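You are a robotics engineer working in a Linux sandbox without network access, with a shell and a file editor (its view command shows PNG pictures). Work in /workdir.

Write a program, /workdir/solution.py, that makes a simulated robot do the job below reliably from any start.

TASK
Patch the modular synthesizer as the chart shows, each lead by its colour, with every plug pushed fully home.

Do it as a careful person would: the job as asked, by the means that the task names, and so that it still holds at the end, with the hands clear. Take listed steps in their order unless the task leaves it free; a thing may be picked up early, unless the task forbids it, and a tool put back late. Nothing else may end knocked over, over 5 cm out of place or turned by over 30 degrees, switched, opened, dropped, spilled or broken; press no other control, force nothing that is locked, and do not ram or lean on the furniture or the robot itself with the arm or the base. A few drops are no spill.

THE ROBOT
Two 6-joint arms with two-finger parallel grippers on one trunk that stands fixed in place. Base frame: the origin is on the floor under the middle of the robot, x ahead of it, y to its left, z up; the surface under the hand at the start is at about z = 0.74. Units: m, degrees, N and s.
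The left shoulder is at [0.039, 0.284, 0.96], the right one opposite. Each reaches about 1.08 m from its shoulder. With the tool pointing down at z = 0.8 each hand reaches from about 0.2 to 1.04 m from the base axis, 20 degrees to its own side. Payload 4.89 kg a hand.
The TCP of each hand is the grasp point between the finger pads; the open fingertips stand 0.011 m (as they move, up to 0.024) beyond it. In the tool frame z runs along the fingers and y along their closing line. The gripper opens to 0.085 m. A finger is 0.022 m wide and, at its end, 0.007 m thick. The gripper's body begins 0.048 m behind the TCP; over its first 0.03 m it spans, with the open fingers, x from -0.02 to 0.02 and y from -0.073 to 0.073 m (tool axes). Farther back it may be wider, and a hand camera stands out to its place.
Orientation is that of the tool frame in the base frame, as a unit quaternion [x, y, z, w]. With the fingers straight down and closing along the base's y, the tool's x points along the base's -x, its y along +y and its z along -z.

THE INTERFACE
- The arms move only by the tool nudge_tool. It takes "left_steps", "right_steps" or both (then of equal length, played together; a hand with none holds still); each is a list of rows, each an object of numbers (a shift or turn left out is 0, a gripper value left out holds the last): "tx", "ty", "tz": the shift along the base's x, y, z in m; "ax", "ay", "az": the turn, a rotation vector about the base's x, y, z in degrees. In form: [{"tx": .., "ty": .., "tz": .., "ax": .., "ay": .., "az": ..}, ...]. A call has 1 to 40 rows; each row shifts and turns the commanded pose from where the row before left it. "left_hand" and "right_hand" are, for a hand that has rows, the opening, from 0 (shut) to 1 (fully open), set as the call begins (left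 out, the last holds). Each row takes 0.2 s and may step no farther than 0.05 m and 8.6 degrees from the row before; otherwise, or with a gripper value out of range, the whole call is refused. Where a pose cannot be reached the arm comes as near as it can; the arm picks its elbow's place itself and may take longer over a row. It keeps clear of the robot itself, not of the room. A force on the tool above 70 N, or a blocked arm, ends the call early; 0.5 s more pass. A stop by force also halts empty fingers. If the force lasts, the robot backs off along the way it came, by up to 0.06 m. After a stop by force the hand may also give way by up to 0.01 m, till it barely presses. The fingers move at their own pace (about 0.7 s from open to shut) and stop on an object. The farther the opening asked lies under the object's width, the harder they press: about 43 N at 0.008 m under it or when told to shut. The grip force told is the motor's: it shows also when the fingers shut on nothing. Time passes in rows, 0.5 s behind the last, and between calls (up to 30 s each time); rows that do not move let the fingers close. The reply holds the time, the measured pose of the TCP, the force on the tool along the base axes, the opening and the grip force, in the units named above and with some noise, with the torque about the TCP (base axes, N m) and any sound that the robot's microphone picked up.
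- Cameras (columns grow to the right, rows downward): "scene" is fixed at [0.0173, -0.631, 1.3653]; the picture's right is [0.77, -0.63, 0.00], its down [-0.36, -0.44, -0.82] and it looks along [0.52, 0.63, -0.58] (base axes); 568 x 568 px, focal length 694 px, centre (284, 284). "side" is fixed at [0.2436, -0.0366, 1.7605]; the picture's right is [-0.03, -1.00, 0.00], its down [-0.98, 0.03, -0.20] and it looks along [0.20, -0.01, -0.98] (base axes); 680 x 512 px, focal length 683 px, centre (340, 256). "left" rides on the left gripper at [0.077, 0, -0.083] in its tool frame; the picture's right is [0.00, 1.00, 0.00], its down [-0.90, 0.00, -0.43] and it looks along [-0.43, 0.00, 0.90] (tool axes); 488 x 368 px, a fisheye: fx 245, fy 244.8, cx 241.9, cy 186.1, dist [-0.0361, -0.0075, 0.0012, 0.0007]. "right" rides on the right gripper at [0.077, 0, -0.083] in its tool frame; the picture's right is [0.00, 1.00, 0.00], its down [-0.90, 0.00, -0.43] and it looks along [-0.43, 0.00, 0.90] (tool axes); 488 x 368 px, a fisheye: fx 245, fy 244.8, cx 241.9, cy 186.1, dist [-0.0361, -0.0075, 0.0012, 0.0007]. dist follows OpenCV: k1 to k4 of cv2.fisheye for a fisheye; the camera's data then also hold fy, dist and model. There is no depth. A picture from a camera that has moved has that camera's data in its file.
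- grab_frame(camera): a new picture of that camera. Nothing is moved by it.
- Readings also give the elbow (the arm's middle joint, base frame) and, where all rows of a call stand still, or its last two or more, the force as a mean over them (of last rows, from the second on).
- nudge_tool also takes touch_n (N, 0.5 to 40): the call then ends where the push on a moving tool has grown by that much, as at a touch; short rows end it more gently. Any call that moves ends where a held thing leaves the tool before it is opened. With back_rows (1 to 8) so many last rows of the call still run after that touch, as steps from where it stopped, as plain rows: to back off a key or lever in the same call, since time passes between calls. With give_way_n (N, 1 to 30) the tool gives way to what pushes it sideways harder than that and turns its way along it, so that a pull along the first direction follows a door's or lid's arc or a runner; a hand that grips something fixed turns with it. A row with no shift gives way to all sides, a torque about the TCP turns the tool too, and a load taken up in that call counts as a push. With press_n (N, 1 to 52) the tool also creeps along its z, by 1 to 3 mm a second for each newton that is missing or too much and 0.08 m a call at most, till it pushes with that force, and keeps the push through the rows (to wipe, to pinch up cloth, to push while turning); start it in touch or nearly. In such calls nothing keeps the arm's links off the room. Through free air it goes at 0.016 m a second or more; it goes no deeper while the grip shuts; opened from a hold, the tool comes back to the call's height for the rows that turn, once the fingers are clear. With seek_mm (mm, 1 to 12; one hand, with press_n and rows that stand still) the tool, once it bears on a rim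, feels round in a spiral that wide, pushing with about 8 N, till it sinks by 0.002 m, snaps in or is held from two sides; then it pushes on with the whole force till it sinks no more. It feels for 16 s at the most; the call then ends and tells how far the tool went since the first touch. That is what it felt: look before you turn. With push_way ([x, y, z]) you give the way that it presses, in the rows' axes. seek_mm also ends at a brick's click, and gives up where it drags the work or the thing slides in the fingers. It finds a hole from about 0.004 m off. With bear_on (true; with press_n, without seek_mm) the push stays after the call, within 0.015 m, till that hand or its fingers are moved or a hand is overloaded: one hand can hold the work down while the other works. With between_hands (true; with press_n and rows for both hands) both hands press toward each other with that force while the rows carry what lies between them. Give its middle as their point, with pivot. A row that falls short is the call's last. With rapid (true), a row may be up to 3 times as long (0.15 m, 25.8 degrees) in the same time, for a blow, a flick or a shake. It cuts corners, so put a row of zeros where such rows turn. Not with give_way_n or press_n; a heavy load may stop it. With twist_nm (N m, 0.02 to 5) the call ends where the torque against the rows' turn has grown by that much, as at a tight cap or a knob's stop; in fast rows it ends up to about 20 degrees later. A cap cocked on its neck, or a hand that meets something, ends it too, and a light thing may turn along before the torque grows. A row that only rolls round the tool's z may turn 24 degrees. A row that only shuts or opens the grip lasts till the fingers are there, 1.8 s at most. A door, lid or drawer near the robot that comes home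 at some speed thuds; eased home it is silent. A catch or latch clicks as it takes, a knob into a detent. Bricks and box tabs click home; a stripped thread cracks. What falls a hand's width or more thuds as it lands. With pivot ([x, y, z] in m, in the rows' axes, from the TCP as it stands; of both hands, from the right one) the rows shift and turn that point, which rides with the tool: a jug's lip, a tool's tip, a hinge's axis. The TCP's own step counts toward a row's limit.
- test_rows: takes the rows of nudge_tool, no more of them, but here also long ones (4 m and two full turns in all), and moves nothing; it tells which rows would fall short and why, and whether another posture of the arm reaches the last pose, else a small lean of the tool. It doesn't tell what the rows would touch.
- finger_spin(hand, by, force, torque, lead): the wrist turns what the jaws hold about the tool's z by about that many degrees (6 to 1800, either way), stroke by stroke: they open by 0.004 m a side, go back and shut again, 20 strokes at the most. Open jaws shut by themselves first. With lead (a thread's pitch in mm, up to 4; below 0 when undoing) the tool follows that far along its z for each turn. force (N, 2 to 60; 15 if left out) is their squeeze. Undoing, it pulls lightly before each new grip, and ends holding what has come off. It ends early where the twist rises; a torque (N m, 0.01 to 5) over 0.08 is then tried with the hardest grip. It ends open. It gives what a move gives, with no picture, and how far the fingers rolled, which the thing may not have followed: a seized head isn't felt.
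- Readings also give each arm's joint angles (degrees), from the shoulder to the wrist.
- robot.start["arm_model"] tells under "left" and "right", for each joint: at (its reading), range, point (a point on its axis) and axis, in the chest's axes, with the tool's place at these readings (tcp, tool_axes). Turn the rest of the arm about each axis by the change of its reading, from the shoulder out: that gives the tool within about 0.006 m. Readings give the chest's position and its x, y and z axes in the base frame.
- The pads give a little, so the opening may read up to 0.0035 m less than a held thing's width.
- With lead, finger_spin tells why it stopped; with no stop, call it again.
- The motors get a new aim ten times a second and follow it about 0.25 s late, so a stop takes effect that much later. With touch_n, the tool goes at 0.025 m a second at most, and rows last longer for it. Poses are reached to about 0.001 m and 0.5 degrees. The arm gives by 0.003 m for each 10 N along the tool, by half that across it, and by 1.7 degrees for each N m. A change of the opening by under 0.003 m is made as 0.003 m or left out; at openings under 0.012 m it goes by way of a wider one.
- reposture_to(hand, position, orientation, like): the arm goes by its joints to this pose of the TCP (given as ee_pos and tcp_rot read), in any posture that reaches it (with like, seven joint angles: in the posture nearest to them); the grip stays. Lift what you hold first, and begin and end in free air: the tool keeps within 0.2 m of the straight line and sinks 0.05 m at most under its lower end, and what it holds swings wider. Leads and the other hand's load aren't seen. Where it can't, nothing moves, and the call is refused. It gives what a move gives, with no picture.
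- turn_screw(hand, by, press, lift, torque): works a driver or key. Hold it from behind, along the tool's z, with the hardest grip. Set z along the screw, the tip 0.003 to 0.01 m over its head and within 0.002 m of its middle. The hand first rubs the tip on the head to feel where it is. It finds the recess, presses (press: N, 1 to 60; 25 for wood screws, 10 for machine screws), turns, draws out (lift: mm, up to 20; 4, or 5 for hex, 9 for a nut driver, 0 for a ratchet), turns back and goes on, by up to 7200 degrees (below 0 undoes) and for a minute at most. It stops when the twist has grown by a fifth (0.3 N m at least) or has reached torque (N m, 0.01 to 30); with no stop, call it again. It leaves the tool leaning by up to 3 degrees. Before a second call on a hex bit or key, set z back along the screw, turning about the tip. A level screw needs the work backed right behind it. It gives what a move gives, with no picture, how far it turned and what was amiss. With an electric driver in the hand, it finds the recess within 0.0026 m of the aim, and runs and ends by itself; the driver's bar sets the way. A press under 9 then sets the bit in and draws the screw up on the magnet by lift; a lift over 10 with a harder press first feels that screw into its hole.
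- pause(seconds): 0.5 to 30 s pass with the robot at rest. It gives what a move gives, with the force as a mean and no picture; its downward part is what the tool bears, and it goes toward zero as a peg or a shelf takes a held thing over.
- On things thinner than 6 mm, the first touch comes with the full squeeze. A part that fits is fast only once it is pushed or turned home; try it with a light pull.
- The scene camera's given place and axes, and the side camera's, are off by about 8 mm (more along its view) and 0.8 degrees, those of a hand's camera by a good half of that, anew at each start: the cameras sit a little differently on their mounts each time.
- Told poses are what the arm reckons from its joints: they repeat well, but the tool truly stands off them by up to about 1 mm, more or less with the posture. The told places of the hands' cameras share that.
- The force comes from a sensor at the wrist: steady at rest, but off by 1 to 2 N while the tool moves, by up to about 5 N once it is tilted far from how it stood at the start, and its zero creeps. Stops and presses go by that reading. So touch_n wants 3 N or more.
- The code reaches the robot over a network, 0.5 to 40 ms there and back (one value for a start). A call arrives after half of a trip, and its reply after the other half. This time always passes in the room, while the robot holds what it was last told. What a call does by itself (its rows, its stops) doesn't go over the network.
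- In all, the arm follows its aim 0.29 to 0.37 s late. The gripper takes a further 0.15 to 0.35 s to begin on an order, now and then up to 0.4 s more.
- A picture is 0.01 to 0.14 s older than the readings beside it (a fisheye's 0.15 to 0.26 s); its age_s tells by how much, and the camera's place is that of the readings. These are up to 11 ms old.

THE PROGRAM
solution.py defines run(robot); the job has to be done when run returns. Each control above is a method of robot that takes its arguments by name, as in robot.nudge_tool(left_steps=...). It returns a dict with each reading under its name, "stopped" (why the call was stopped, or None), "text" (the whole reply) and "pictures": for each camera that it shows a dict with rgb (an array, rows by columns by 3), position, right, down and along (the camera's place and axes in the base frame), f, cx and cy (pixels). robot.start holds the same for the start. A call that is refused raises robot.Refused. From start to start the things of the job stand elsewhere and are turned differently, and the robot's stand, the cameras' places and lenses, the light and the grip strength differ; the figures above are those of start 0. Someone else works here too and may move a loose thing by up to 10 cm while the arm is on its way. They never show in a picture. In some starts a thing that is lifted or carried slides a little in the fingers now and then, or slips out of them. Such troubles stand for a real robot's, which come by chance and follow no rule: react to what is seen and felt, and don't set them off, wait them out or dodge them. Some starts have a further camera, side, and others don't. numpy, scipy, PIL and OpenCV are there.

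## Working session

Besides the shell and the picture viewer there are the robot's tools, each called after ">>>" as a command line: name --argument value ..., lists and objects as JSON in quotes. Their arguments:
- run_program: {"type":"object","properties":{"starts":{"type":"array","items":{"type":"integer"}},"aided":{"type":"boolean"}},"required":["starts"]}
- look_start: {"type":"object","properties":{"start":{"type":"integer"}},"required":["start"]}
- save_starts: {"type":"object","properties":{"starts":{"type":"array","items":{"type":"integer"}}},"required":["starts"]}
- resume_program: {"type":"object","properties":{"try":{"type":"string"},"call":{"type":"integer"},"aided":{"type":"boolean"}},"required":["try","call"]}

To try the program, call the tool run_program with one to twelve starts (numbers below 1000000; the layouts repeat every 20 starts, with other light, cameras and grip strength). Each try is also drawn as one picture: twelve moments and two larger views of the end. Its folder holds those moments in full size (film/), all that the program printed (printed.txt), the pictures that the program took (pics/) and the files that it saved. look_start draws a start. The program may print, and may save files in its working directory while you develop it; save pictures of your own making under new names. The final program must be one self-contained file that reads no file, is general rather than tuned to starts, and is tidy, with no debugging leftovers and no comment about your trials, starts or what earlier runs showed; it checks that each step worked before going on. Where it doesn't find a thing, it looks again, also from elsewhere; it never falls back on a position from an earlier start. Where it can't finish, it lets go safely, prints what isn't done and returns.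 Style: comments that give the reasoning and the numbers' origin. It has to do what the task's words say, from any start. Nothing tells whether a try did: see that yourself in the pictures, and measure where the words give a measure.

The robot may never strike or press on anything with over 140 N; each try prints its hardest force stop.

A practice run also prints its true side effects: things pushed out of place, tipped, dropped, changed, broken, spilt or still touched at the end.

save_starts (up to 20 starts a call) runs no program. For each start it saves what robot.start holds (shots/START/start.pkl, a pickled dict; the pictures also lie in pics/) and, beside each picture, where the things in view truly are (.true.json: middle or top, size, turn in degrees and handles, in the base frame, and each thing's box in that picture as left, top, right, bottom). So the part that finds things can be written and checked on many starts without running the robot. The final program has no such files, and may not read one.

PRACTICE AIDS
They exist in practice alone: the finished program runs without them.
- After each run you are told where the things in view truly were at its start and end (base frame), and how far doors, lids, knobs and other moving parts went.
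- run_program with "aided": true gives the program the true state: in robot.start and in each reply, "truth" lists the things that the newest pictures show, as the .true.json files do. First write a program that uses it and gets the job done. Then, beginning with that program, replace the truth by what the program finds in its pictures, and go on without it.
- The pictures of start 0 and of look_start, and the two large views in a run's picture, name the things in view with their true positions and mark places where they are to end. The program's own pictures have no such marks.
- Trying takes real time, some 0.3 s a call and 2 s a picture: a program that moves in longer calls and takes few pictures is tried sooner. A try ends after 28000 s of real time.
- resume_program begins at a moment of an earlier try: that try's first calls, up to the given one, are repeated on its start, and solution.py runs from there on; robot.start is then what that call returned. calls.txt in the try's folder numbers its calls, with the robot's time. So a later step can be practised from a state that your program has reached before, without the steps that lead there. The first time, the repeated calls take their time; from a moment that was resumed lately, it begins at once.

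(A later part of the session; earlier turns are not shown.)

View /workdir/v/side0.png

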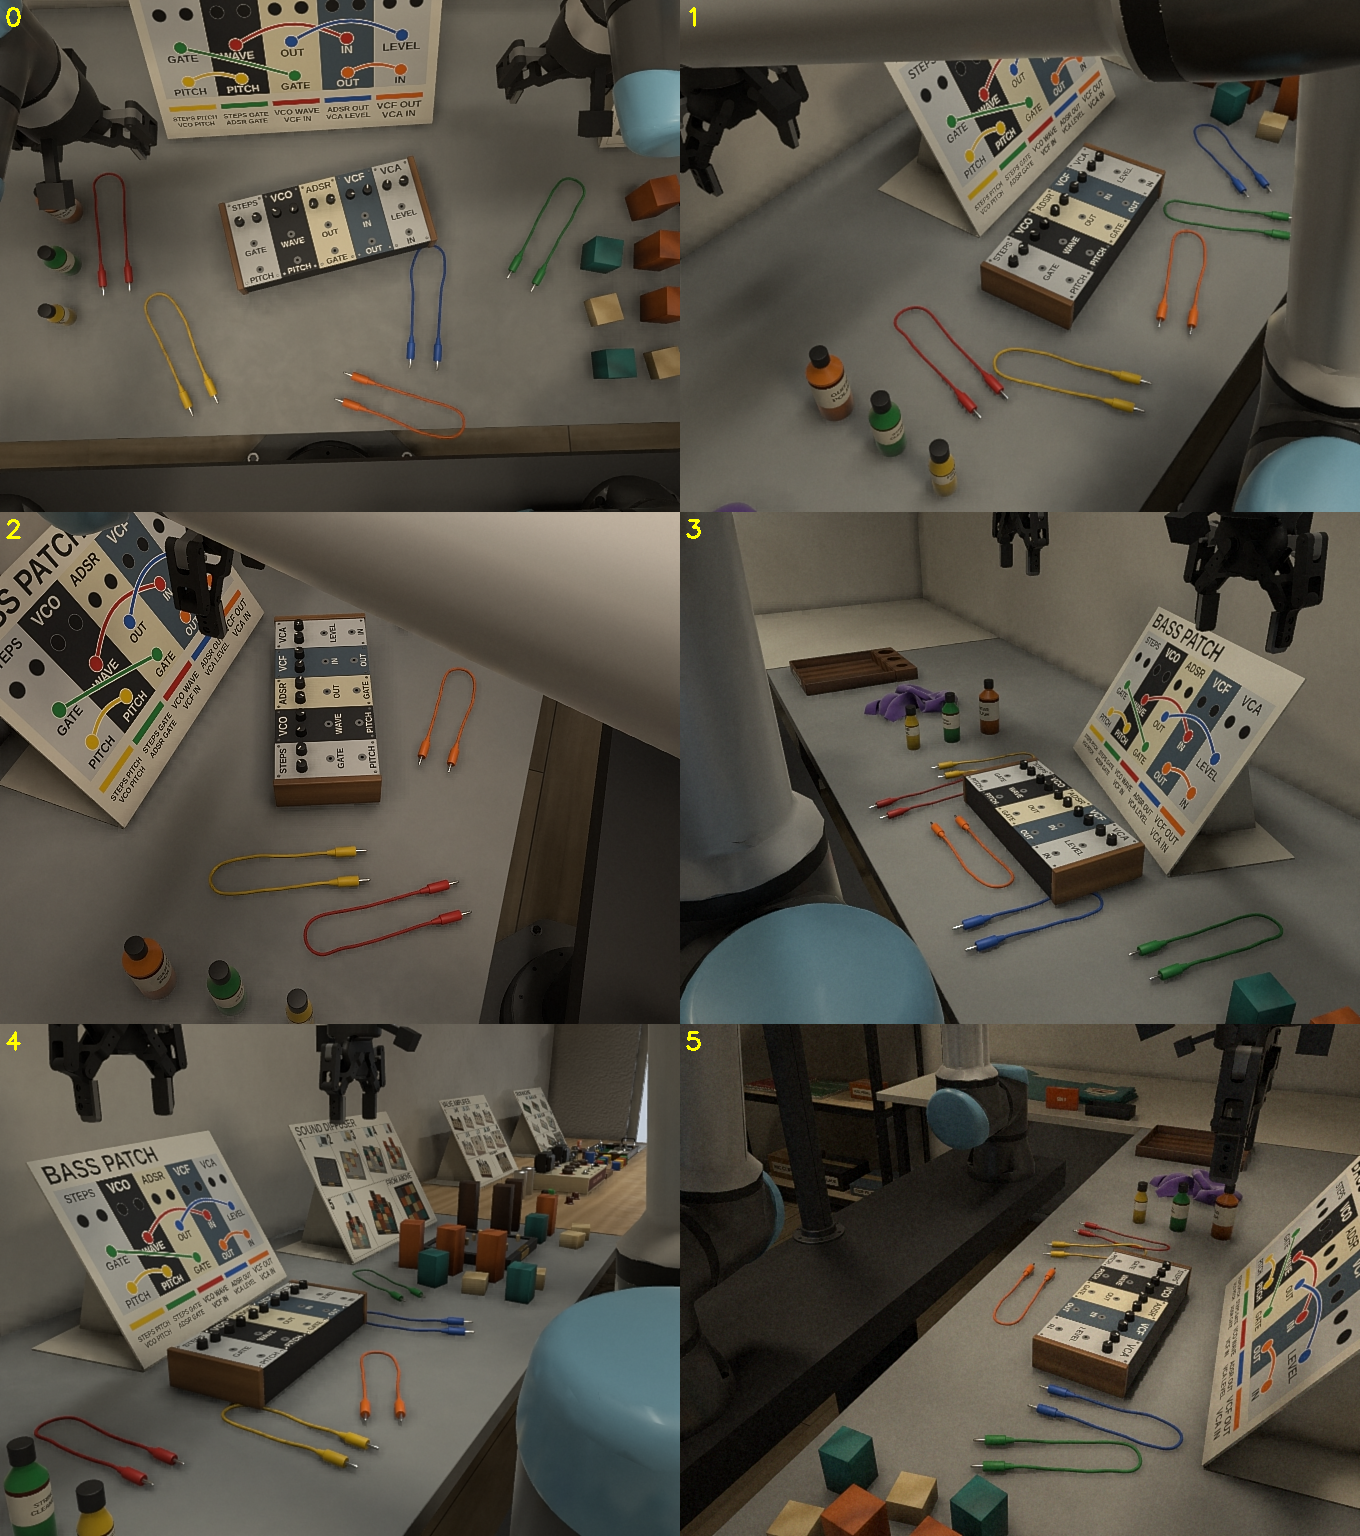

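View /workdir/v/side1.png

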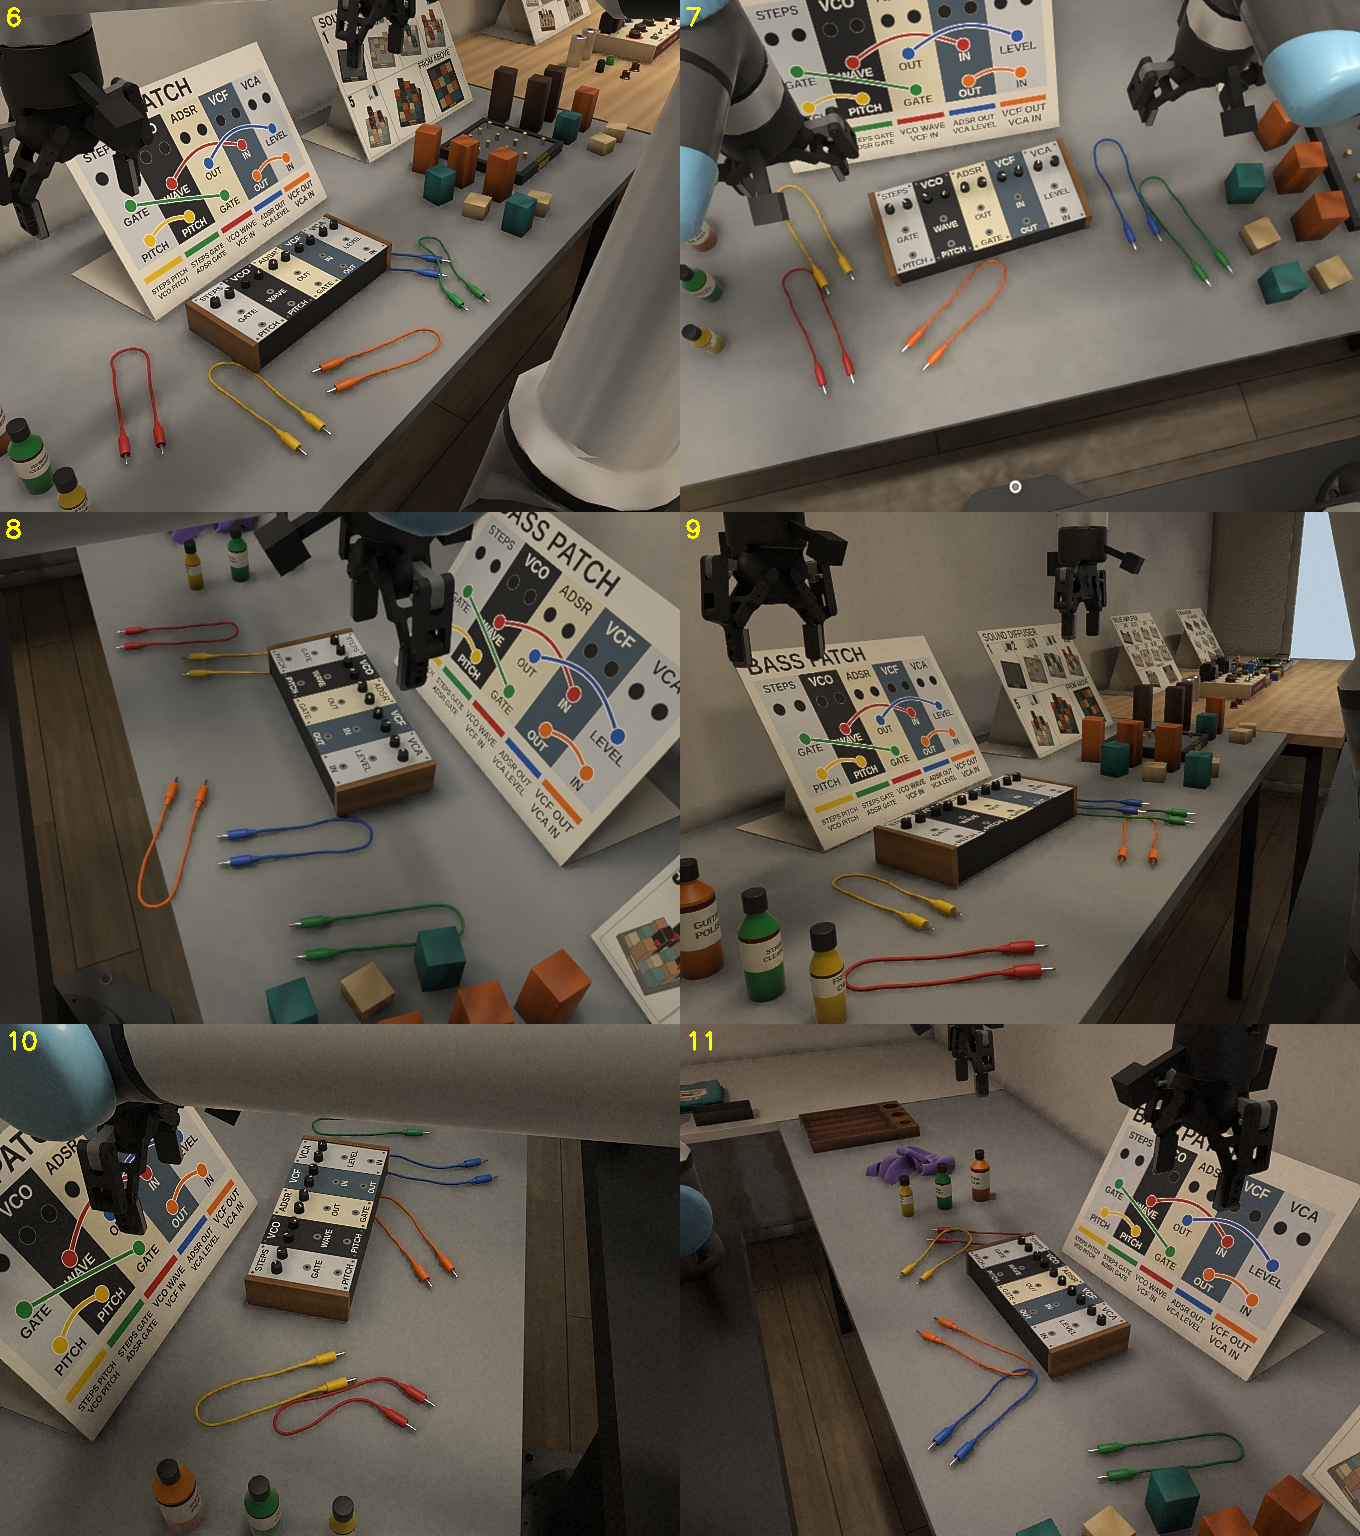

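View /workdir/v/side2.png

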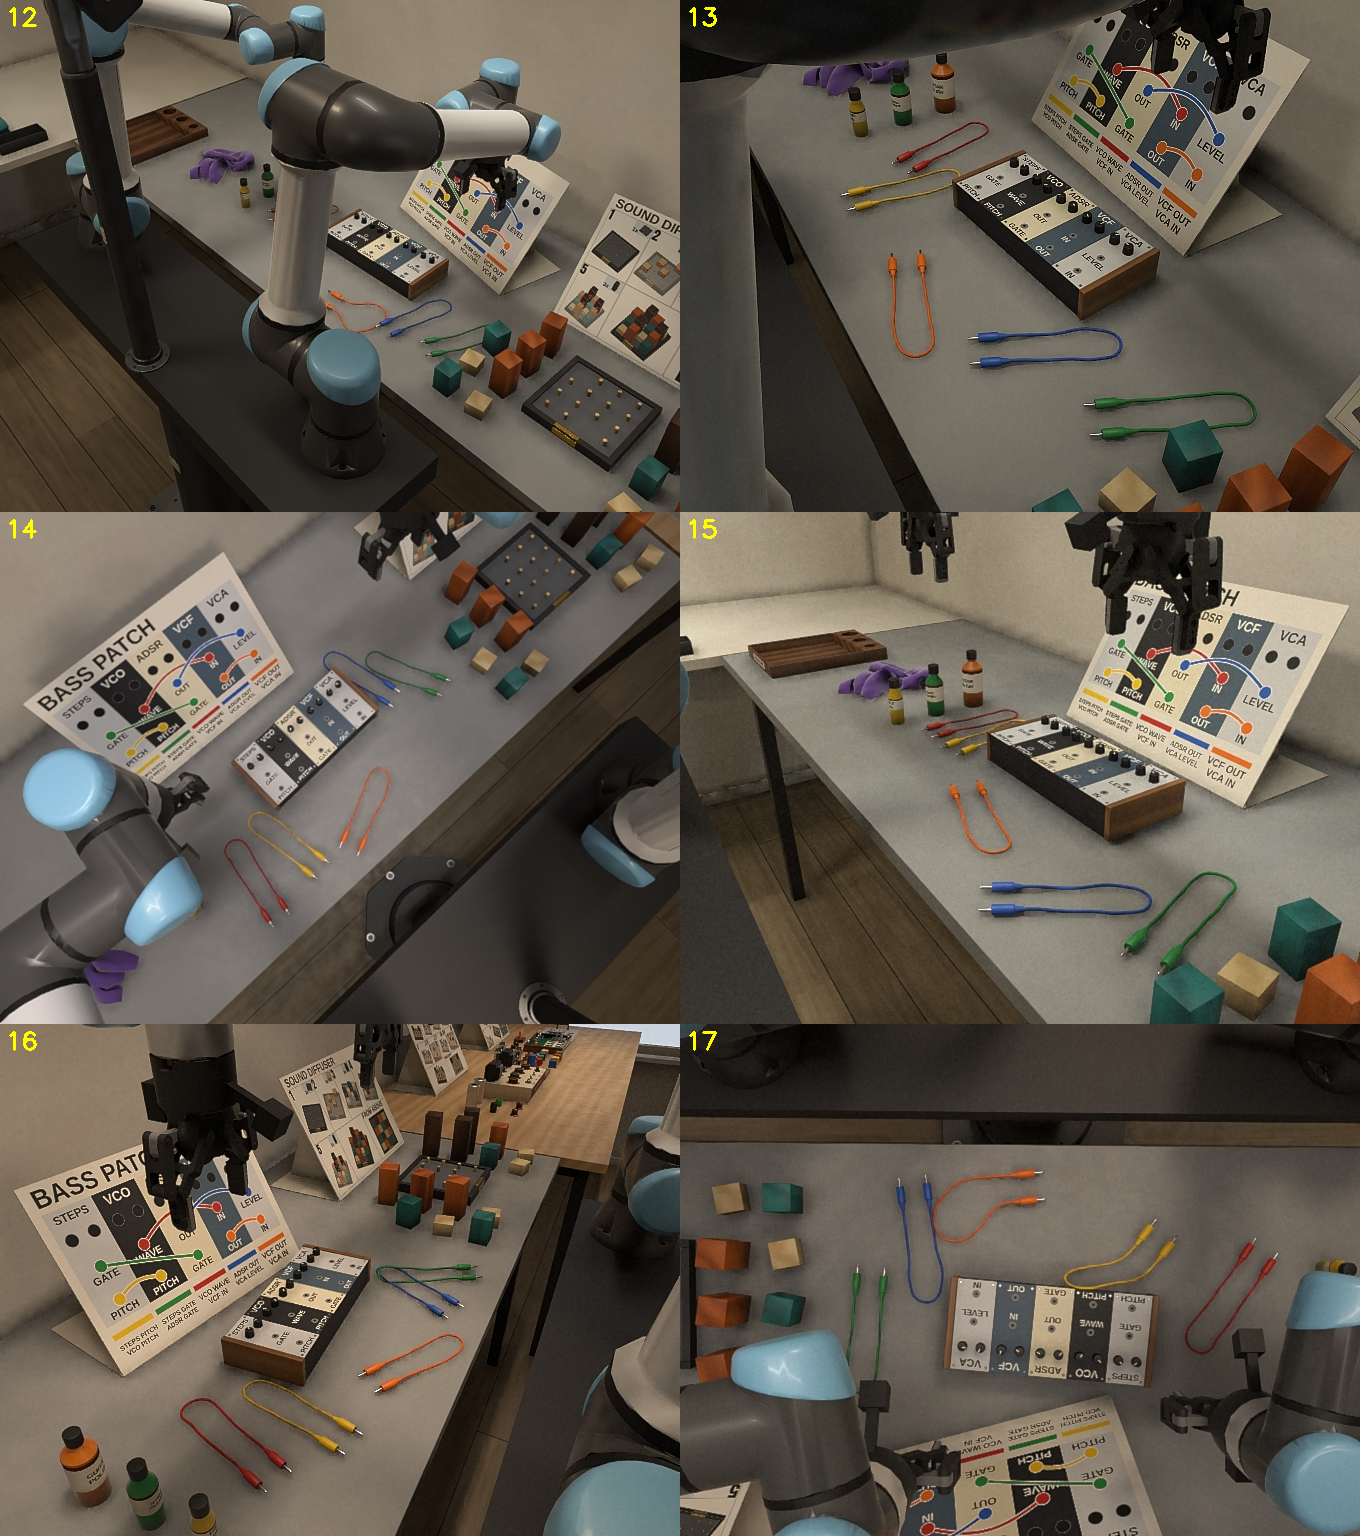

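```bash
cd /workdir && pip list 2>/dev/null | head -40; python3 - <<'E'
import json, glob, numpy as np, pickle
for s in range(20):
    th={}
    for f in glob.glob(f'shots/{s}/pics/*.true.json'):
        for t in json.load(open(f))['things']:
            th[(t['name'],tuple(t['centre']))]=t
    d=pickle.load(open(f'shots/{s}/start.pkl','rb'))
    out=[]
    for c in ['yellow','red','orange','blue','green']:
        p=[t for k,t in th.items() if k[0]==c+' plug']
        m=np.mean([t['centre'] for t in p],0)
        out.append(f"{c[0]}({m[0]:.2f},{m[1]:.2f},{max(t['centre'][2] for t in p):.3f}) {p[0]['yaw']:.0f}")
    print(s,' '.join(out),[ (k[0],k[1]) for k in th if 'plug' not in k[0] and 'lead' not in k[0]], d['left_ee_pos'], d['right_ee_pos'], d['chest position'])
E
cat > solution.py <<'E'
import numpy as np, time, pickle
from scipy.spatial.transform import Rotation as Rot

def run(robot):
    st = {'r': robot.start}
    def pose(h):
        r = st['r']
        return np.array(r[h+'_ee_pos']), Rot.from_quat(r[h+'_tcp_rot'])
    def move(h, p, R, grip=None, step=0.04, **kw):
        p0, R0 = pose(h)
        rv = (R*R0.inv()).as_rotvec(degrees=True)
        d = np.array(p)-p0
        n = max(1, int(np.ceil(max(np.linalg.norm(d)/step, np.linalg.norm(rv)/8))))
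        rows = [dict(zip(('tx','ty','tz','ax','ay','az'), map(float, np.r_[d, rv]/n)))]*n + [{'tx':0.0}]*2
        a = {h+'_steps': rows}
        if grip is not None: a[h+'_hand'] = grip
        t=time.time()
        r = robot.nudge_tool(**a, **kw)
        st['r'] = r
        print('move', h, p, '->', r[h+'_ee_pos'], r['stopped'], 't', r['t'], 'pics', list(r['pictures']), 'real', round(time.time()-t,2))
        return r
    def grab(c):
        t=time.time()
        r = robot.grab_frame(camera=c)
        print('grab', list(r.keys()), list(r['pictures']), round(time.time()-t,2))
        return r
    D = Rot.from_quat([0,1,0,0])
    tilt = lambda a: Rot.from_euler('y', a, degrees=True)*D
    r = move('right', [0.45,-0.35,1.1], D)
    print(r['text'])
    move('left', [0.50,0.0,0.98], tilt(25))
    r = grab('left'); print(r['text'])
    move('left', [0.50,0.0,0.88], tilt(25), grip=0.15)
    grab('left'); grab('side'); grab('scene')
    move('left', [0.50,0.06,0.85], tilt(25))
    grab('left')
    move('left', [0.50,-0.06,0.85], tilt(25))
    grab('left')
    move('left', [0.42,0.0,0.86], tilt(-45))
    grab('left'); grab('side'); grab('scene')
    r = robot.test_rows(left_steps=[{'tx':0.8}]); print(r)
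E
```

```text
0 y(0.26,0.17,0.746) -66 r(0.44,0.30,0.746) -83 o(0.26,-0.06,0.746) 159 b(0.31,-0.16,0.746) -96 g(0.43,-0.32,0.746) -122 [('polish bottle', (0.545, 0.375, 0.795))] [0.5177, 0.2136, 1.0726] [0.576, -0.2871, 1.0576] [0.0002, 0.0001, 0.9598]
1 y(0.28,0.25,0.746) -70 r(0.42,0.36,0.746) -103 o(0.29,0.12,0.746) -159 b(0.33,-0.18,0.746) -124 g(0.26,-0.13,0.746) -66 [('polish bottle', (0.545, 0.475, 0.795))] [0.6493, 0.4224, 1.0257] [0.5287, -0.1855, 1.0673] [0.0, 0.0001, 0.96]
2 y(0.44,0.13,0.746) -68 r(0.31,0.14,0.746) -57 o(0.37,-0.07,0.746) 179 b(0.47,-0.32,0.746) -110 g(0.36,-0.40,0.746) -61 [('orange block', (0.575, -0.56, 0.785))] [0.5542, 0.0834, 1.1047] [0.6723, -0.3845, 1.0556] [0.0001, -0.0001, 0.9599]
3 y(0.40,0.29,0.746) -95 r(0.26,0.21,0.746) -81 o(0.33,0.11,0.746) -177 b(0.27,-0.13,0.746) -92 g(0.42,-0.26,0.746) -94 [('polish bottle', (0.545, 0.425, 0.795))] [0.5361, 0.2765, 1.089] [0.5153, -0.2201, 1.0924] [-0.0002, 0.0001, 0.9599]
4 y(0.35,0.17,0.746) -94 r(0.50,0.30,0.746) -91 o(0.36,0.08,0.746) -151 b(0.38,-0.20,0.746) -67 g(0.50,-0.29,0.746) -121 [('modular synthesizer', (0.559, 0.006, 0.772))] [0.5774, 0.2134, 1.0829] [0.5367, -0.1617, 1.0535] [-0.0, 0.0001, 0.9601]
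5 y(0.28,0.22,0.746) -68 r(0.30,0.33,0.746) -95 o(0.28,0.13,0.746) -178 b(0.43,-0.17,0.746) -87 g(0.41,-0.28,0.746) -65 [('polish bottle', (0.545, 0.425, 0.795))] [0.5307, 0.2975, 1.0078] [0.5987, -0.1933, 1.1053] [-0.0, -0.0, 0.9601]
6 y(0.38,0.24,0.746) -95 r(0.51,0.37,0.746) -120 o(0.41,0.14,0.746) 158 b(0.43,-0.14,0.746) -66 g(0.35,-0.11,0.746) -111 [('cleaner bottle', (0.56, 0.47, 0.789))] [0.5181, 0.36, 1.0669] [0.5482, -0.1158, 1.0695] [0.0001, -0.0001, 0.96]
7 y(0.55,0.19,0.746) -70 r(0.40,0.21,0.746) -81 o(0.41,0.08,0.746) -144 b(0.51,-0.27,0.746) -84 g(0.44,-0.35,0.746) -71 [('teal block', (0.545, -0.43, 0.77))] [0.538, 0.1562, 1.0608] [0.5469, -0.275, 1.0324] [0.0, 0.0003, 0.96]
8 y(0.43,0.25,0.746) -105 r(0.35,0.36,0.746) -101 o(0.36,0.01,0.746) 151 b(0.39,-0.10,0.746) -101 g(0.44,-0.25,0.746) -102 [('teal block', (0.545, -0.33, 0.77))] [0.5032, 0.2472, 1.0777] [0.5205, -0.2088, 1.1013] [0.0, 0.0002, 0.96]
9 y(0.51,0.30,0.746) -101 r(0.38,0.32,0.746) -53 o(0.37,0.04,0.746) -163 b(0.44,-0.15,0.746) -77 g(0.36,-0.13,0.746) -79 [('polish bottle', (0.645, 0.475, 0.795))] [0.6657, 0.3278, 1.0239] [0.5398, -0.1521, 1.0225] [0.0001, 0.0, 0.96]
10 y(0.48,0.12,0.746) -60 r(0.38,0.16,0.746) -116 o(0.37,-0.06,0.746) -144 b(0.33,-0.28,0.746) -63 g(0.44,-0.38,0.746) -79 [('patch chart', (0.776, 0.041, 0.873))] [0.6291, 0.1645, 1.0514] [0.6484, -0.4572, 1.0613] [-0.0001, -0.0001, 0.96]
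11 y(0.43,0.30,0.746) -52 r(0.51,0.40,0.746) -119 o(0.41,0.14,0.746) -149 b(0.36,-0.09,0.746) -62 g(0.53,-0.19,0.746) -105 [('cleaner bottle', (0.56, 0.52, 0.789))] [0.5774, 0.3755, 1.0424] [0.598, -0.1647, 1.0978] [-0.0001, 0.0, 0.9599]
12 y(0.39,0.14,0.746) -57 r(0.46,0.28,0.746) -120 o(0.34,-0.08,0.746) -174 b(0.37,-0.24,0.746) -101 g(0.40,-0.34,0.746) -119 [('patch chart', (0.78, -0.151, 0.873))] [0.525, 0.1953, 1.0046] [0.6009, -0.2708, 1.0048] [0.0001, 0.0001, 0.9601]
13 y(0.31,0.34,0.746) -95 r(0.42,0.39,0.746) -73 o(0.32,0.16,0.746) 160 b(0.34,-0.03,0.746) -114 g(0.41,-0.19,0.746) -113 [('polish bottle', (0.545, 0.525, 0.795))] [0.6478, 0.4236, 1.0604] [0.5558, -0.0723, 1.0704] [-0.0001, -0.0001, 0.96]
14 y(0.39,0.14,0.746) -79 r(0.37,0.26,0.746) -97 o(0.37,0.05,0.746) -156 b(0.55,-0.22,0.746) -77 g(0.49,-0.32,0.746) -63 [('cleaner bottle', (0.56, 0.37, 0.789))] [0.5643, 0.2433, 1.0263] [0.6432, -0.2854, 1.0724] [-0.0001, 0.0001, 0.9598]
15 y(0.56,0.35,0.746) -77 r(0.57,0.43,0.746) -88 o(0.50,0.21,0.746) 163 b(0.41,-0.04,0.746) -122 g(0.48,-0.19,0.746) -73 [('cleaner bottle', (0.61, 0.52, 0.789))] [0.5871, 0.4665, 1.0143] [0.5548, -0.0814, 1.03] [0.0001, 0.0001, 0.9599]
16 y(0.37,0.22,0.746) -101 r(0.42,0.31,0.746) -107 o(0.36,0.10,0.746) 150 b(0.33,-0.12,0.746) -115 g(0.32,-0.24,0.746) -59 [('cleaner bottle', (0.51, 0.42, 0.789))] [0.5021, 0.2489, 1.0731] [0.5142, -0.2223, 1.0926] [-0.0, 0.0, 0.96]
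17 y(0.34,0.17,0.746) -128 r(0.36,0.32,0.746) -124 o(0.26,-0.02,0.746) -174 b(0.27,-0.19,0.746) -82 g(0.41,-0.26,0.746) -96 [('patch chart', (0.72, -0.076, 0.873))] [0.5276, 0.1894, 1.0004] [0.5703, -0.1703, 1.0607] [-0.0001, 0.0001, 0.96]
18 y(0.29,0.25,0.746) -99 r(0.27,0.35,0.746) -73 o(0.30,0.02,0.746) -143 b(0.36,-0.15,0.746) -113 g(0.34,-0.25,0.746) -107 [('polish bottle', (0.545, 0.475, 0.795))] [0.6177, 0.2975, 1.0469] [0.5501, -0.1077, 1.0907] [0.0001, -0.0, 0.9598]
19 y(0.45,0.23,0.746) -116 r(0.27,0.32,0.746) -51 o(0.33,0.15,0.746) 179 b(0.35,-0.21,0.746) -99 g(0.25,-0.25,0.746) -104 [('polish bottle', (0.545, 0.425, 0.795))] [0.5102, 0.2316, 1.029] [0.624, -0.2876, 1.0642] [-0.0001, 0.0, 0.9601]
```

>>> run_program --starts '[0]' --aided true

```text
start 0: the program ran to its end; ended at 12 s after 16 calls; force stops 0; side effects: none; picture: runs/002_start0/film.png
truly, at the start (base frame, m): yellow lead middle [0.35, 0.212, 0.743]; yellow plug middle [0.251, 0.189, 0.746], turned -66.0 degrees; yellow plug middle [0.268, 0.153, 0.746], turned -66.0 degrees; green lead middle [0.513, -0.376, 0.743]; green plug middle [0.438, -0.306, 0.746], turned -122.0 degrees; green plug middle [0.417, -0.34, 0.746], turned -122.0 degrees; red lead middle [0.537, 0.312, 0.743]; red plug middle [0.435, 0.32, 0.746], turned -83.0 degrees; red plug middle [0.44, 0.28, 0.746], turned -83.0 degrees; blue lead middle [0.409, -0.173, 0.743]; blue plug middle [0.312, -0.142, 0.746], turned -96.0 degrees; blue plug middle [0.308, -0.182, 0.746], turned -96.0 degrees; orange lead middle [0.223, -0.15, 0.743]; orange plug middle [0.277, -0.064, 0.746], turned 159.0 degrees; orange plug middle [0.24, -0.05, 0.746], turned 159.0 degrees; polish bottle middle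 [0.545, 0.375, 0.795], turned -75.0 degrees
truly, at the end (base frame, m): yellow lead middle [0.35, 0.212, 0.743]; yellow plug middle [0.251, 0.189, 0.746], turned -66.0 degrees; yellow plug middle [0.268, 0.153, 0.746], turned -66.0 degrees; green lead middle [0.513, -0.376, 0.743]; green plug middle [0.438, -0.306, 0.746], turned -122.0 degrees; green plug middle [0.417, -0.34, 0.746], turned -122.0 degrees; red lead middle [0.537, 0.312, 0.743]; red plug middle [0.435, 0.32, 0.746], turned -83.0 degrees; red plug middle [0.44, 0.28, 0.746], turned -83.0 degrees; blue lead middle [0.409, -0.173, 0.743]; blue plug middle [0.312, -0.142, 0.746], turned -96.0 degrees; blue plug middle [0.308, -0.182, 0.746], turned -96.0 degrees; orange lead middle [0.223, -0.15, 0.743]; orange plug middle [0.277, -0.064, 0.746], turned 159.0 degrees; orange plug middle [0.24, -0.05, 0.746], turned 159.0 degrees; modular synthesizer middle [0.503, -0.025, 0.772], turned -77.0 degrees
 [{'name': 'yellow lead', 'centre': [0.35, 0.212, 0.743], 'corners': [[0.272, 0.199, 0.746], [0.289, 0.162, 0.746], [0.411, 0.229, 0.742], [0.397, 0.253, 0.742]], 'top_z': 0.746}, {'name': 'yellow plug', 'centre': [0.251, 0.189, 0.746], 'size': [0.012, 0.012, 0.049], 'yaw': -66.0, 'tilt': 90, 'foot_top_z': [0.74, 0.752]}, {'name': 'yellow plug', 'centre': [0.268, 0.153, 0.746], 'size': [0.012, 0.012, 0.049], 'yaw': -66.0, 'tilt': 90, 'foot_top_z': [0.74, 0.752]}, {'name': 'green lead', 'centre': [0.513, -0.376, 0.743], 'corners': [[0.437, -0.353, 0.746], [0.559, -0.425, 0.742], [0.574, -0.397, 0.742], [0.458, -0.319, 0.746]], 'top_z': 0.746}, {'name': 'green plug', 'centre': [0.438, -0.306, 0.746], 'size': [0.012, 0.012, 0.049], 'yaw': -122.0, 'tilt': 90, 'foot_top_z': [0.74, 0.752]}, {'name': 'green plug',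 'centre': [0.417, -0.34, 0.746], 'size': [0.012, 0.012, 0.049], 'yaw': -122.0, 'tilt': 90, 'foot_top_z': [0.74, 0.752]}, {'name': 'red lead', 'centre': [0.537, 0.312, 0.743], 'corners': [[0.458, 0.323, 0.746], [0.463, 0.283, 0.746], [0.598, 0.301, 0.742], [0.598, 0.336, 0.742]], 'top_z': 0.746}, {'name': 'red plug', 'centre': [0.435, 0.32, 0.746], 'size': [0.012, 0.012, 0.049], 'yaw': -83.0, 'tilt': 90, 'foot_top_z': [0.74, 0.752]}, {'name': 'red plug', 'centre': [0.44, 0.28, 0.746], 'size': [0.012, 0.012, 0.049], 'yaw': -83.0, 'tilt': 90, 'foot_top_z': [0.74, 0.752]}, {'name': 'blue lead', 'centre': [0.409, -0.173, 0.743], 'corners': [[0.331, -0.184, 0.746], [0.467, -0.197, 0.742], [0.471, -0.167, 0.742], [0.336, -0.145, 0.746]], 'top_z': 0.746}, {'name': 'blue plug', 'centre': [0.312, -0.142, 0.746], 'size': [0.012, 0.012, 0.049], 'yaw': -96.0, 'tilt': 90, 'foot_top_z': [0.74, 0.752]}, {'name': 'blue plug', 'centre': [0.308, -0.182, 0.746], 'size': [0.012, 0.012, 0.049], 'yaw': -96.0, 'tilt': 90, 'foot_top_z': [0.74, 0.752]}, {'name': 'orange lead', 'centre': [0.223, -0.15, 0.743], 'corners': [[0.19, -0.202, 0.742], [0.219, -0.213, 0.742], [0.269, -0.086, 0.746], [0.232, -0.072, 0.746]], 'top_z': 0.746}, {'name': 'orange plug', 'centre': [0.277, -0.064, 0.746], 'size': [0.012, 0.012, 0.049], 'yaw': 159.0, 'tilt': 90, 'foot_top_z': [0.74, 0.752]}, {'name': 'orange plug', 'centre': [0.24, -0.05, 0.746], 'size': [0.012, 0.012, 0.049], 'yaw': 159.0, 'tilt': 90, 'foot_top_z': [0.74, 0.752]}, {'name': 'modular synthesizer', 'centre': [0.503, -0.025, 0.772], 'size': [0.3, 0.134, 0.064], 'yaw': -77.0, 'tilt': 0, 'foot_top_z': [0.74, 0.804]}], 'pictures': {}}
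```

```bash
cd /workdir; ls -R runs/002_start0 | head -70; cut -c1-400 runs/002_start0/printed.txt; cut -c1-200 runs/002_start0/calls.txt
```

```text
runs/002_start0:
calls.txt
film
film.png
pics
printed.txt
solution.py

runs/002_start0/film:
00_0s.png
01_0s.png
02_6s.png
03_6s.png
04_6s.png
05_6s.png
06_12s.png
07_12s.png
08_12s.png
09_12s.png
10_12s.png
11_12s.png

runs/002_start0/pics:
000_left.json
000_left.png
000_right.json
000_right.png
000_scene.json
000_scene.png
000_side.json
000_side.png
003_left.json
003_left.png
006_left.json
006_left.png
007_side.json
007_side.png
008_scene.json
008_scene.png
010_left.json
010_left.png
012_left.json
012_left.png
015_left.json
015_left.png
016_side.json
016_side.png
017_scene.json
017_scene.png
move right [0.45, -0.35, 1.1] -> [0.4498, -0.3503, 1.0996] None t 1.9 pics [] real 1.84
t: 1.9
left_ee_pos: [0.5177, 0.2135, 1.0726]
left_tcp_rot: [0.001, 1.0, 0.0, 0.0]
left_contact_force: [0.0, 0.4, 0.2]
left_mean force: [0.07, 0.08, 0.04]
left_moment: [-0.05, -0.01, 0.0]
left_width: 0.0852
left_finger_force: 0.1
left_joint angles: [8.8, -0.2, 0.0, 100.6, 100.4, 90.0, 8.8]
left_elbow: [0.0571, 0.4132, 1.3851]
right_ee_pos: [0.4498, -0.3503, 1.0996]
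right_tcp_rot: [0.0, 1.0, 0.001, -0.001]
right_contact_force: [0.2, 0.2, -0.3]
right_mean force: [-0.59, -0.11, -0.03]
right_moment: [-0.03, 0.04, 0.01]
right_width: 0.0852
right_finger_force: 0.0
right_joint angles: [-9.7, -16.1, 0.0, 110.0, 93.7, 89.9, -9.6]
right_elbow: [-0.0551, -0.393, 1.3678]
right joints allow a turn about the tool's z of: [180.0, -160.0]
chest position: [0.0001, 0.0001, 0.9598]
chest axes: [[1.0, -0.0001, 0.0], [0.0001, 1.0, 0.0], [0.0, 0.0, 1.0]]
move left [0.5, 0.0, 0.98] -> [0.4995, -0.0001, 0.9799] None t 4.1 pics [] real 0.46
grab ['stopped', 'text', 'taken', 'truth', 'pictures'] ['left'] 0.49
taken
move left [0.5, 0.0, 0.88] -> [0.5004, 0.0004, 0.8802] None t 5.8 pics [] real 0.35
grab ['stopped', 'text', 'taken', 'truth', 'pictures'] ['left'] 0.48
grab ['stopped', 'text', 'taken', 'truth', 'pictures'] ['side'] 0.36
grab ['stopped', 'text', 'taken', 'truth', 'pictures'] ['scene'] 0.37
move left [0.5, 0.06, 0.85] -> [0.4996, 0.0594, 0.85] None t 7.4 pics [] real 0.29
grab ['stopped', 'text', 'taken', 'truth', 'pictures'] ['left'] 0.37
move left [0.5, -0.06, 0.85] -> [0.4999, -0.0599, 0.8502] None t 9.3 pics [] real 0.36
grab ['stopped', 'text', 'taken', 'truth', 'pictures'] ['left'] 0.38
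move left [0.42, 0.0, 0.86] -> [0.42, 0.0006, 0.8605] None t 12.2 pics [] real 0.55
grab ['stopped', 'text', 'taken', 'truth', 'pictures'] ['left'] 0.46
grab ['stopped', 'text', 'taken', 'truth', 'pictures'] ['side'] 0.36
grab ['stopped', 'text', 'taken', 'truth', 'pictures'] ['scene'] 0.36
{'stopped': None, 'text': 'left hand would fall short: row 1 (row 1: joint 3 at its end (1 is at the shoulder); short by 0.192 m and 0.0 degrees; no clear posture reaches the last pose from here)', 'left hand would fall short': 'row 1 (row 1: joint 3 at its end (1 is at the shoulder); short by 0.192 m and 0.0 degrees; no clear posture reaches the last pose from here)', 'truth': [{'name': 'yellow l
1 1.9 s nudge_tool
2 4.1 s nudge_tool
3 4.2 s grab_frame
4 5.8 s nudge_tool
5 5.8 s grab_frame
6 5.9 s grab_frame
7 5.9 s grab_frame
8 7.4 s nudge_tool
9 7.4 s grab_frame
10 9.3 s nudge_tool
11 9.3 s grab_frame
12 12.2 s nudge_tool
13 12.2 s grab_frame
14 12.2 s grab_frame
15 12.2 s grab_frame
16 12.3 s test_rows
```

View /workdir/runs/002_start0/film.png

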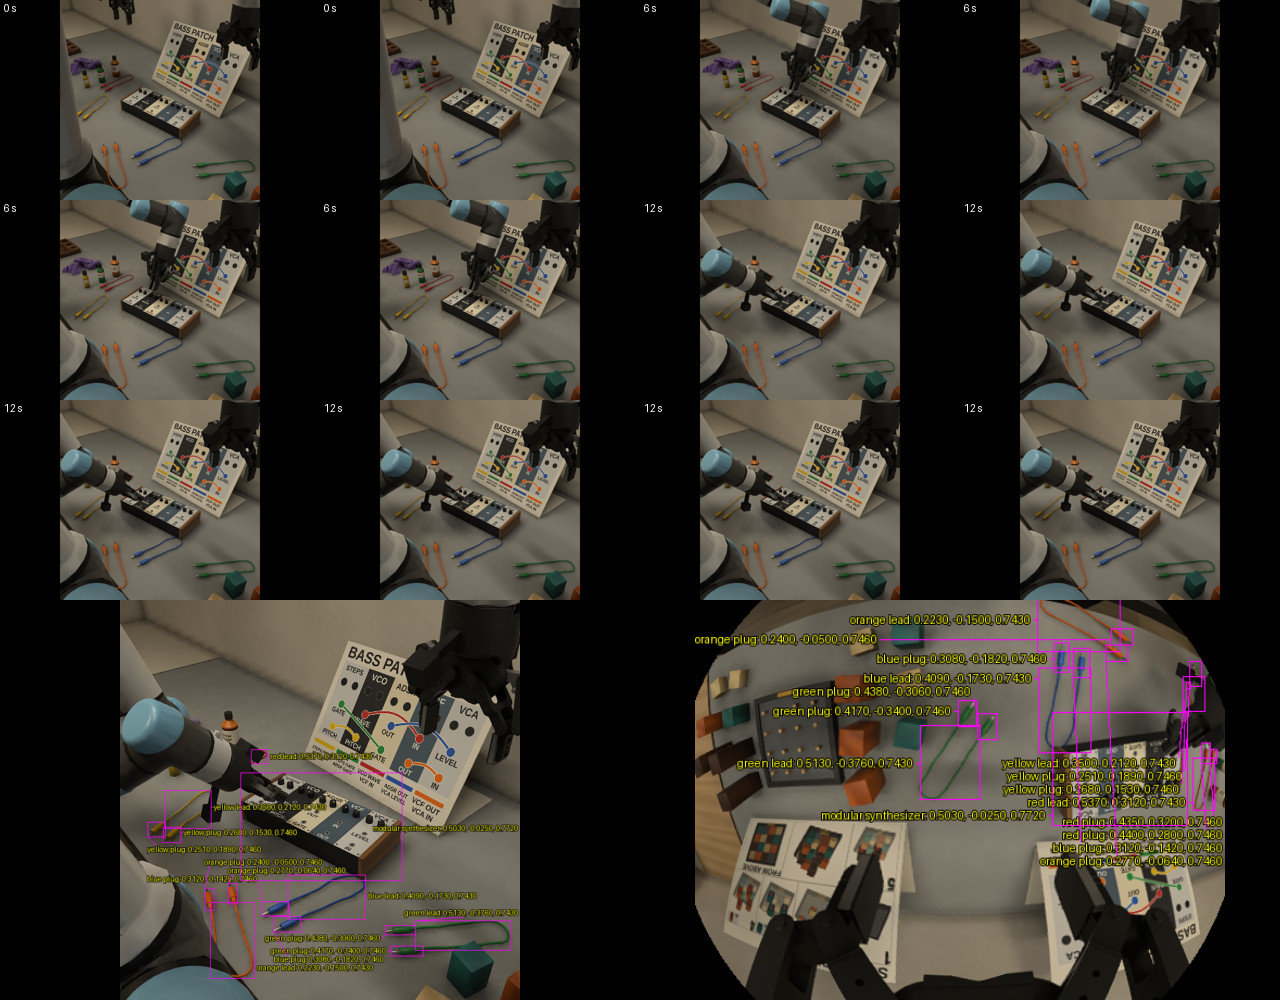

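```bash
cd /workdir && cat > mont.py <<'E'
import sys, cv2, numpy as np, os
# usage: mont.py out cols scale files...
out, cols, sc = sys.argv[1], int(sys.argv[2]), float(sys.argv[3])
ims=[]
for f in sys.argv[4:]:
    i=cv2.imread(f); i=cv2.resize(i,None,fx=sc,fy=sc,interpolation=cv2.INTER_CUBIC if sc>1 else cv2.INTER_AREA)
    cv2.putText(i,os.path.basename(f)[:-4],(4,16),0,0.5,(0,255,255),1); ims.append(i)
H=max(i.shape[0] for i in ims); W=max(i.shape[1] for i in ims)
rows=(len(ims)+cols-1)//cols
M=np.zeros((rows*H,cols*W,3),np.uint8)
for k,i in enumerate(ims): M[k//cols*H:k//cols*H+i.shape[0],k%cols*W:k%cols*W+i.shape[1]]=i
cv2.imwrite(out,M)
E
cd runs/002_start0/pics; python3 /workdir/mont.py /workdir/v/a.png 2 1.6 003_left.png 006_left.png 010_left.png 015_left.png
```

```text
(no output)
```

View /workdir/v/a.png

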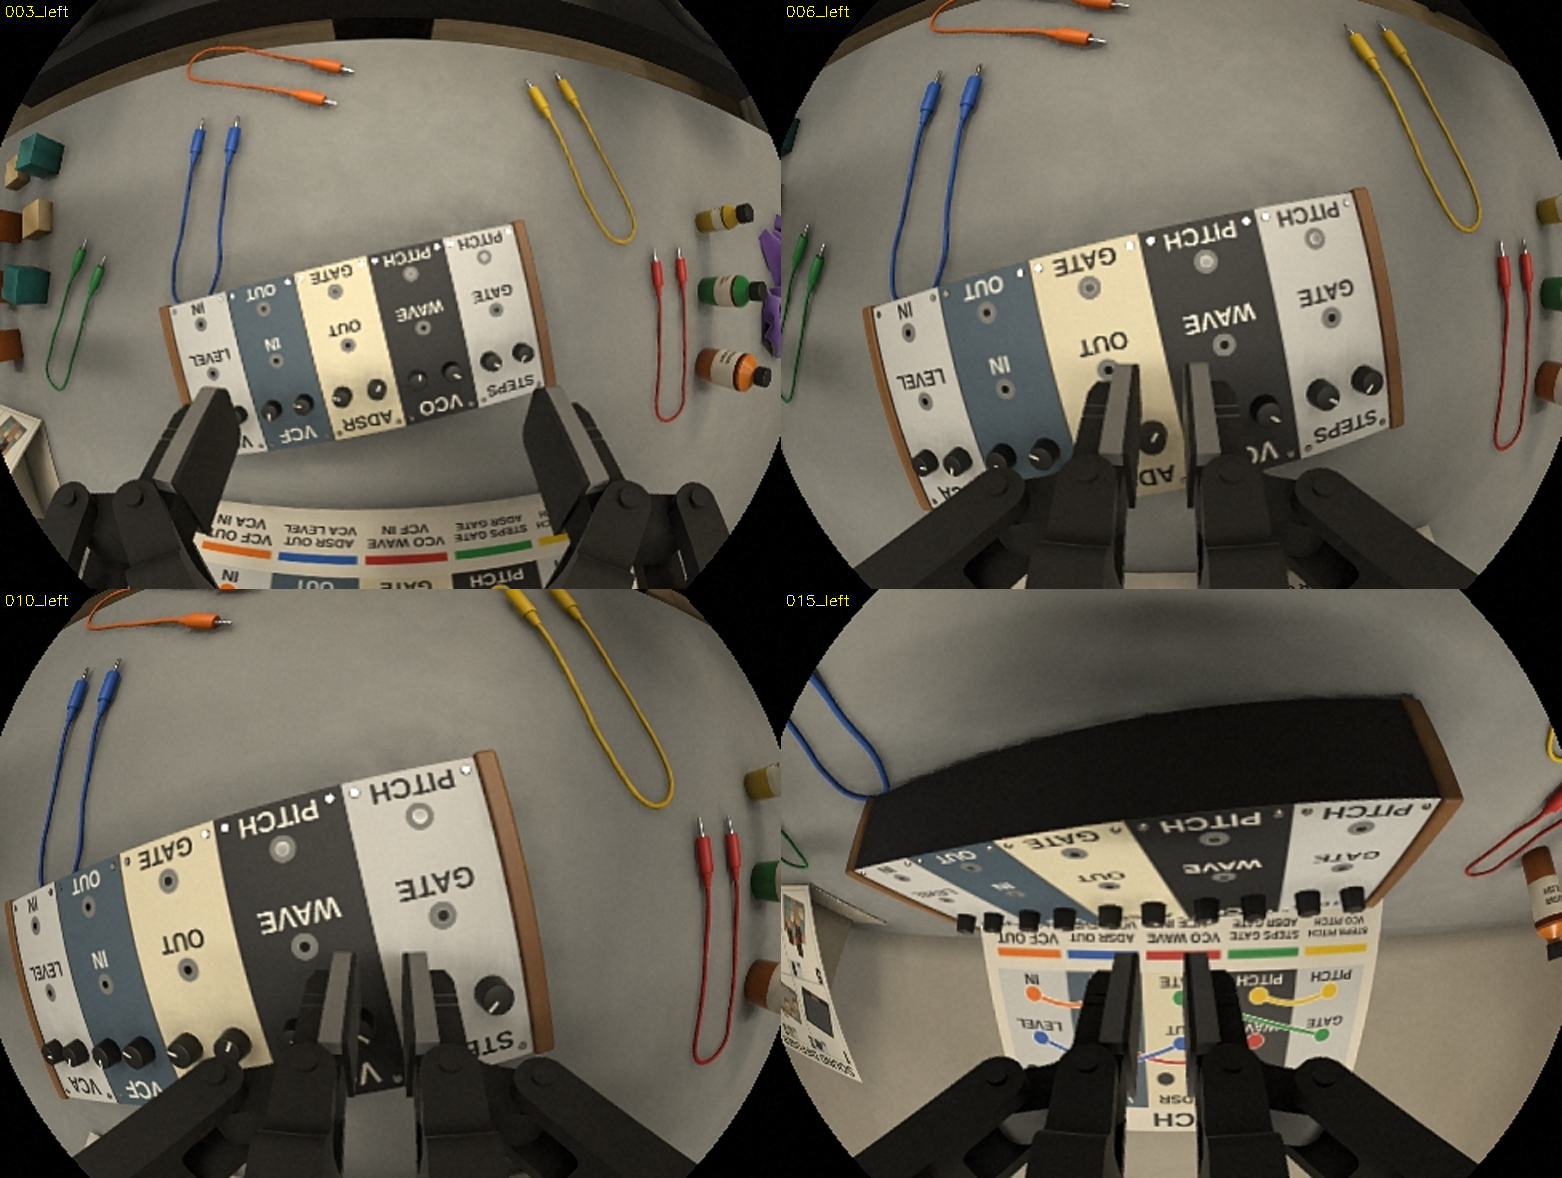

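```bash
cd /workdir && cat > lib0.py <<'E'
import numpy as np, cv2, json
from scipy.spatial.transform import Rotation as Rot
def load(p):
    d=json.load(open(p+'.json')); d['rgb']=cv2.imread(p+'.png')[:,:,::-1].copy()
    for k in ('position','right','down','along'): d[k]=np.array(d[k])
    return d
def axes(c):
    M=np.array([c['right'],c['down'],c['along']]).T
    u,_,vt=np.linalg.svd(M); return u@vt
def project(c,P,R=None,t=None):
    R=axes(c) if R is None else R; t=c['position'] if t is None else t
    q=(np.asarray(P)-t)@R
    if 'dist' in c:
        r=np.hypot(q[...,0],q[...,1]); th=np.arctan2(r,q[...,2]); k=c['dist']; t2=th*th
        s=th*(1+t2*(k[0]+t2*(k[1]+t2*(k[2]+t2*k[3]))))/np.maximum(r,1e-12)
        return np.stack([c['f']*q[...,0]*s+c['cx'],c['fy']*q[...,1]*s+c['cy']],-1)
    return np.stack([c['f']*q[...,0]/q[...,2]+c['cx'],c['f']*q[...,1]/q[...,2]+c['cy']],-1)
def ortho(c,o,ex,ey,w,h,res):
    u=(np.arange(int(w/res))+.5)*res-w/2; v=(np.arange(int(h/res))+.5)*res-h/2
    P=np.array(o)+u[None,:,None]*np.array(ex)+v[:,None,None]*np.array(ey)
    m=project(c,P).astype(np.float32)
    return cv2.remap(c['rgb'],m[...,0],m[...,1],cv2.INTER_CUBIC)
E
python3 - <<'E'
from lib0 import *
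a=np.radians(-77); ex=[np.cos(a),np.sin(a),0]; ey=[np.sin(a),-np.cos(a),0]
ims=[ortho(load(f'runs/002_start0/pics/{n}_left'),[0.503,-0.025,0.79],ex,ey,0.32,0.15,0.0004) for n in ('003','006','010','012')]
cv2.imwrite('v/a.png',np.vstack([np.hstack(ims[:2]),np.hstack(ims[2:])])[:,:,::-1])
E
```

```text
(no output)
```

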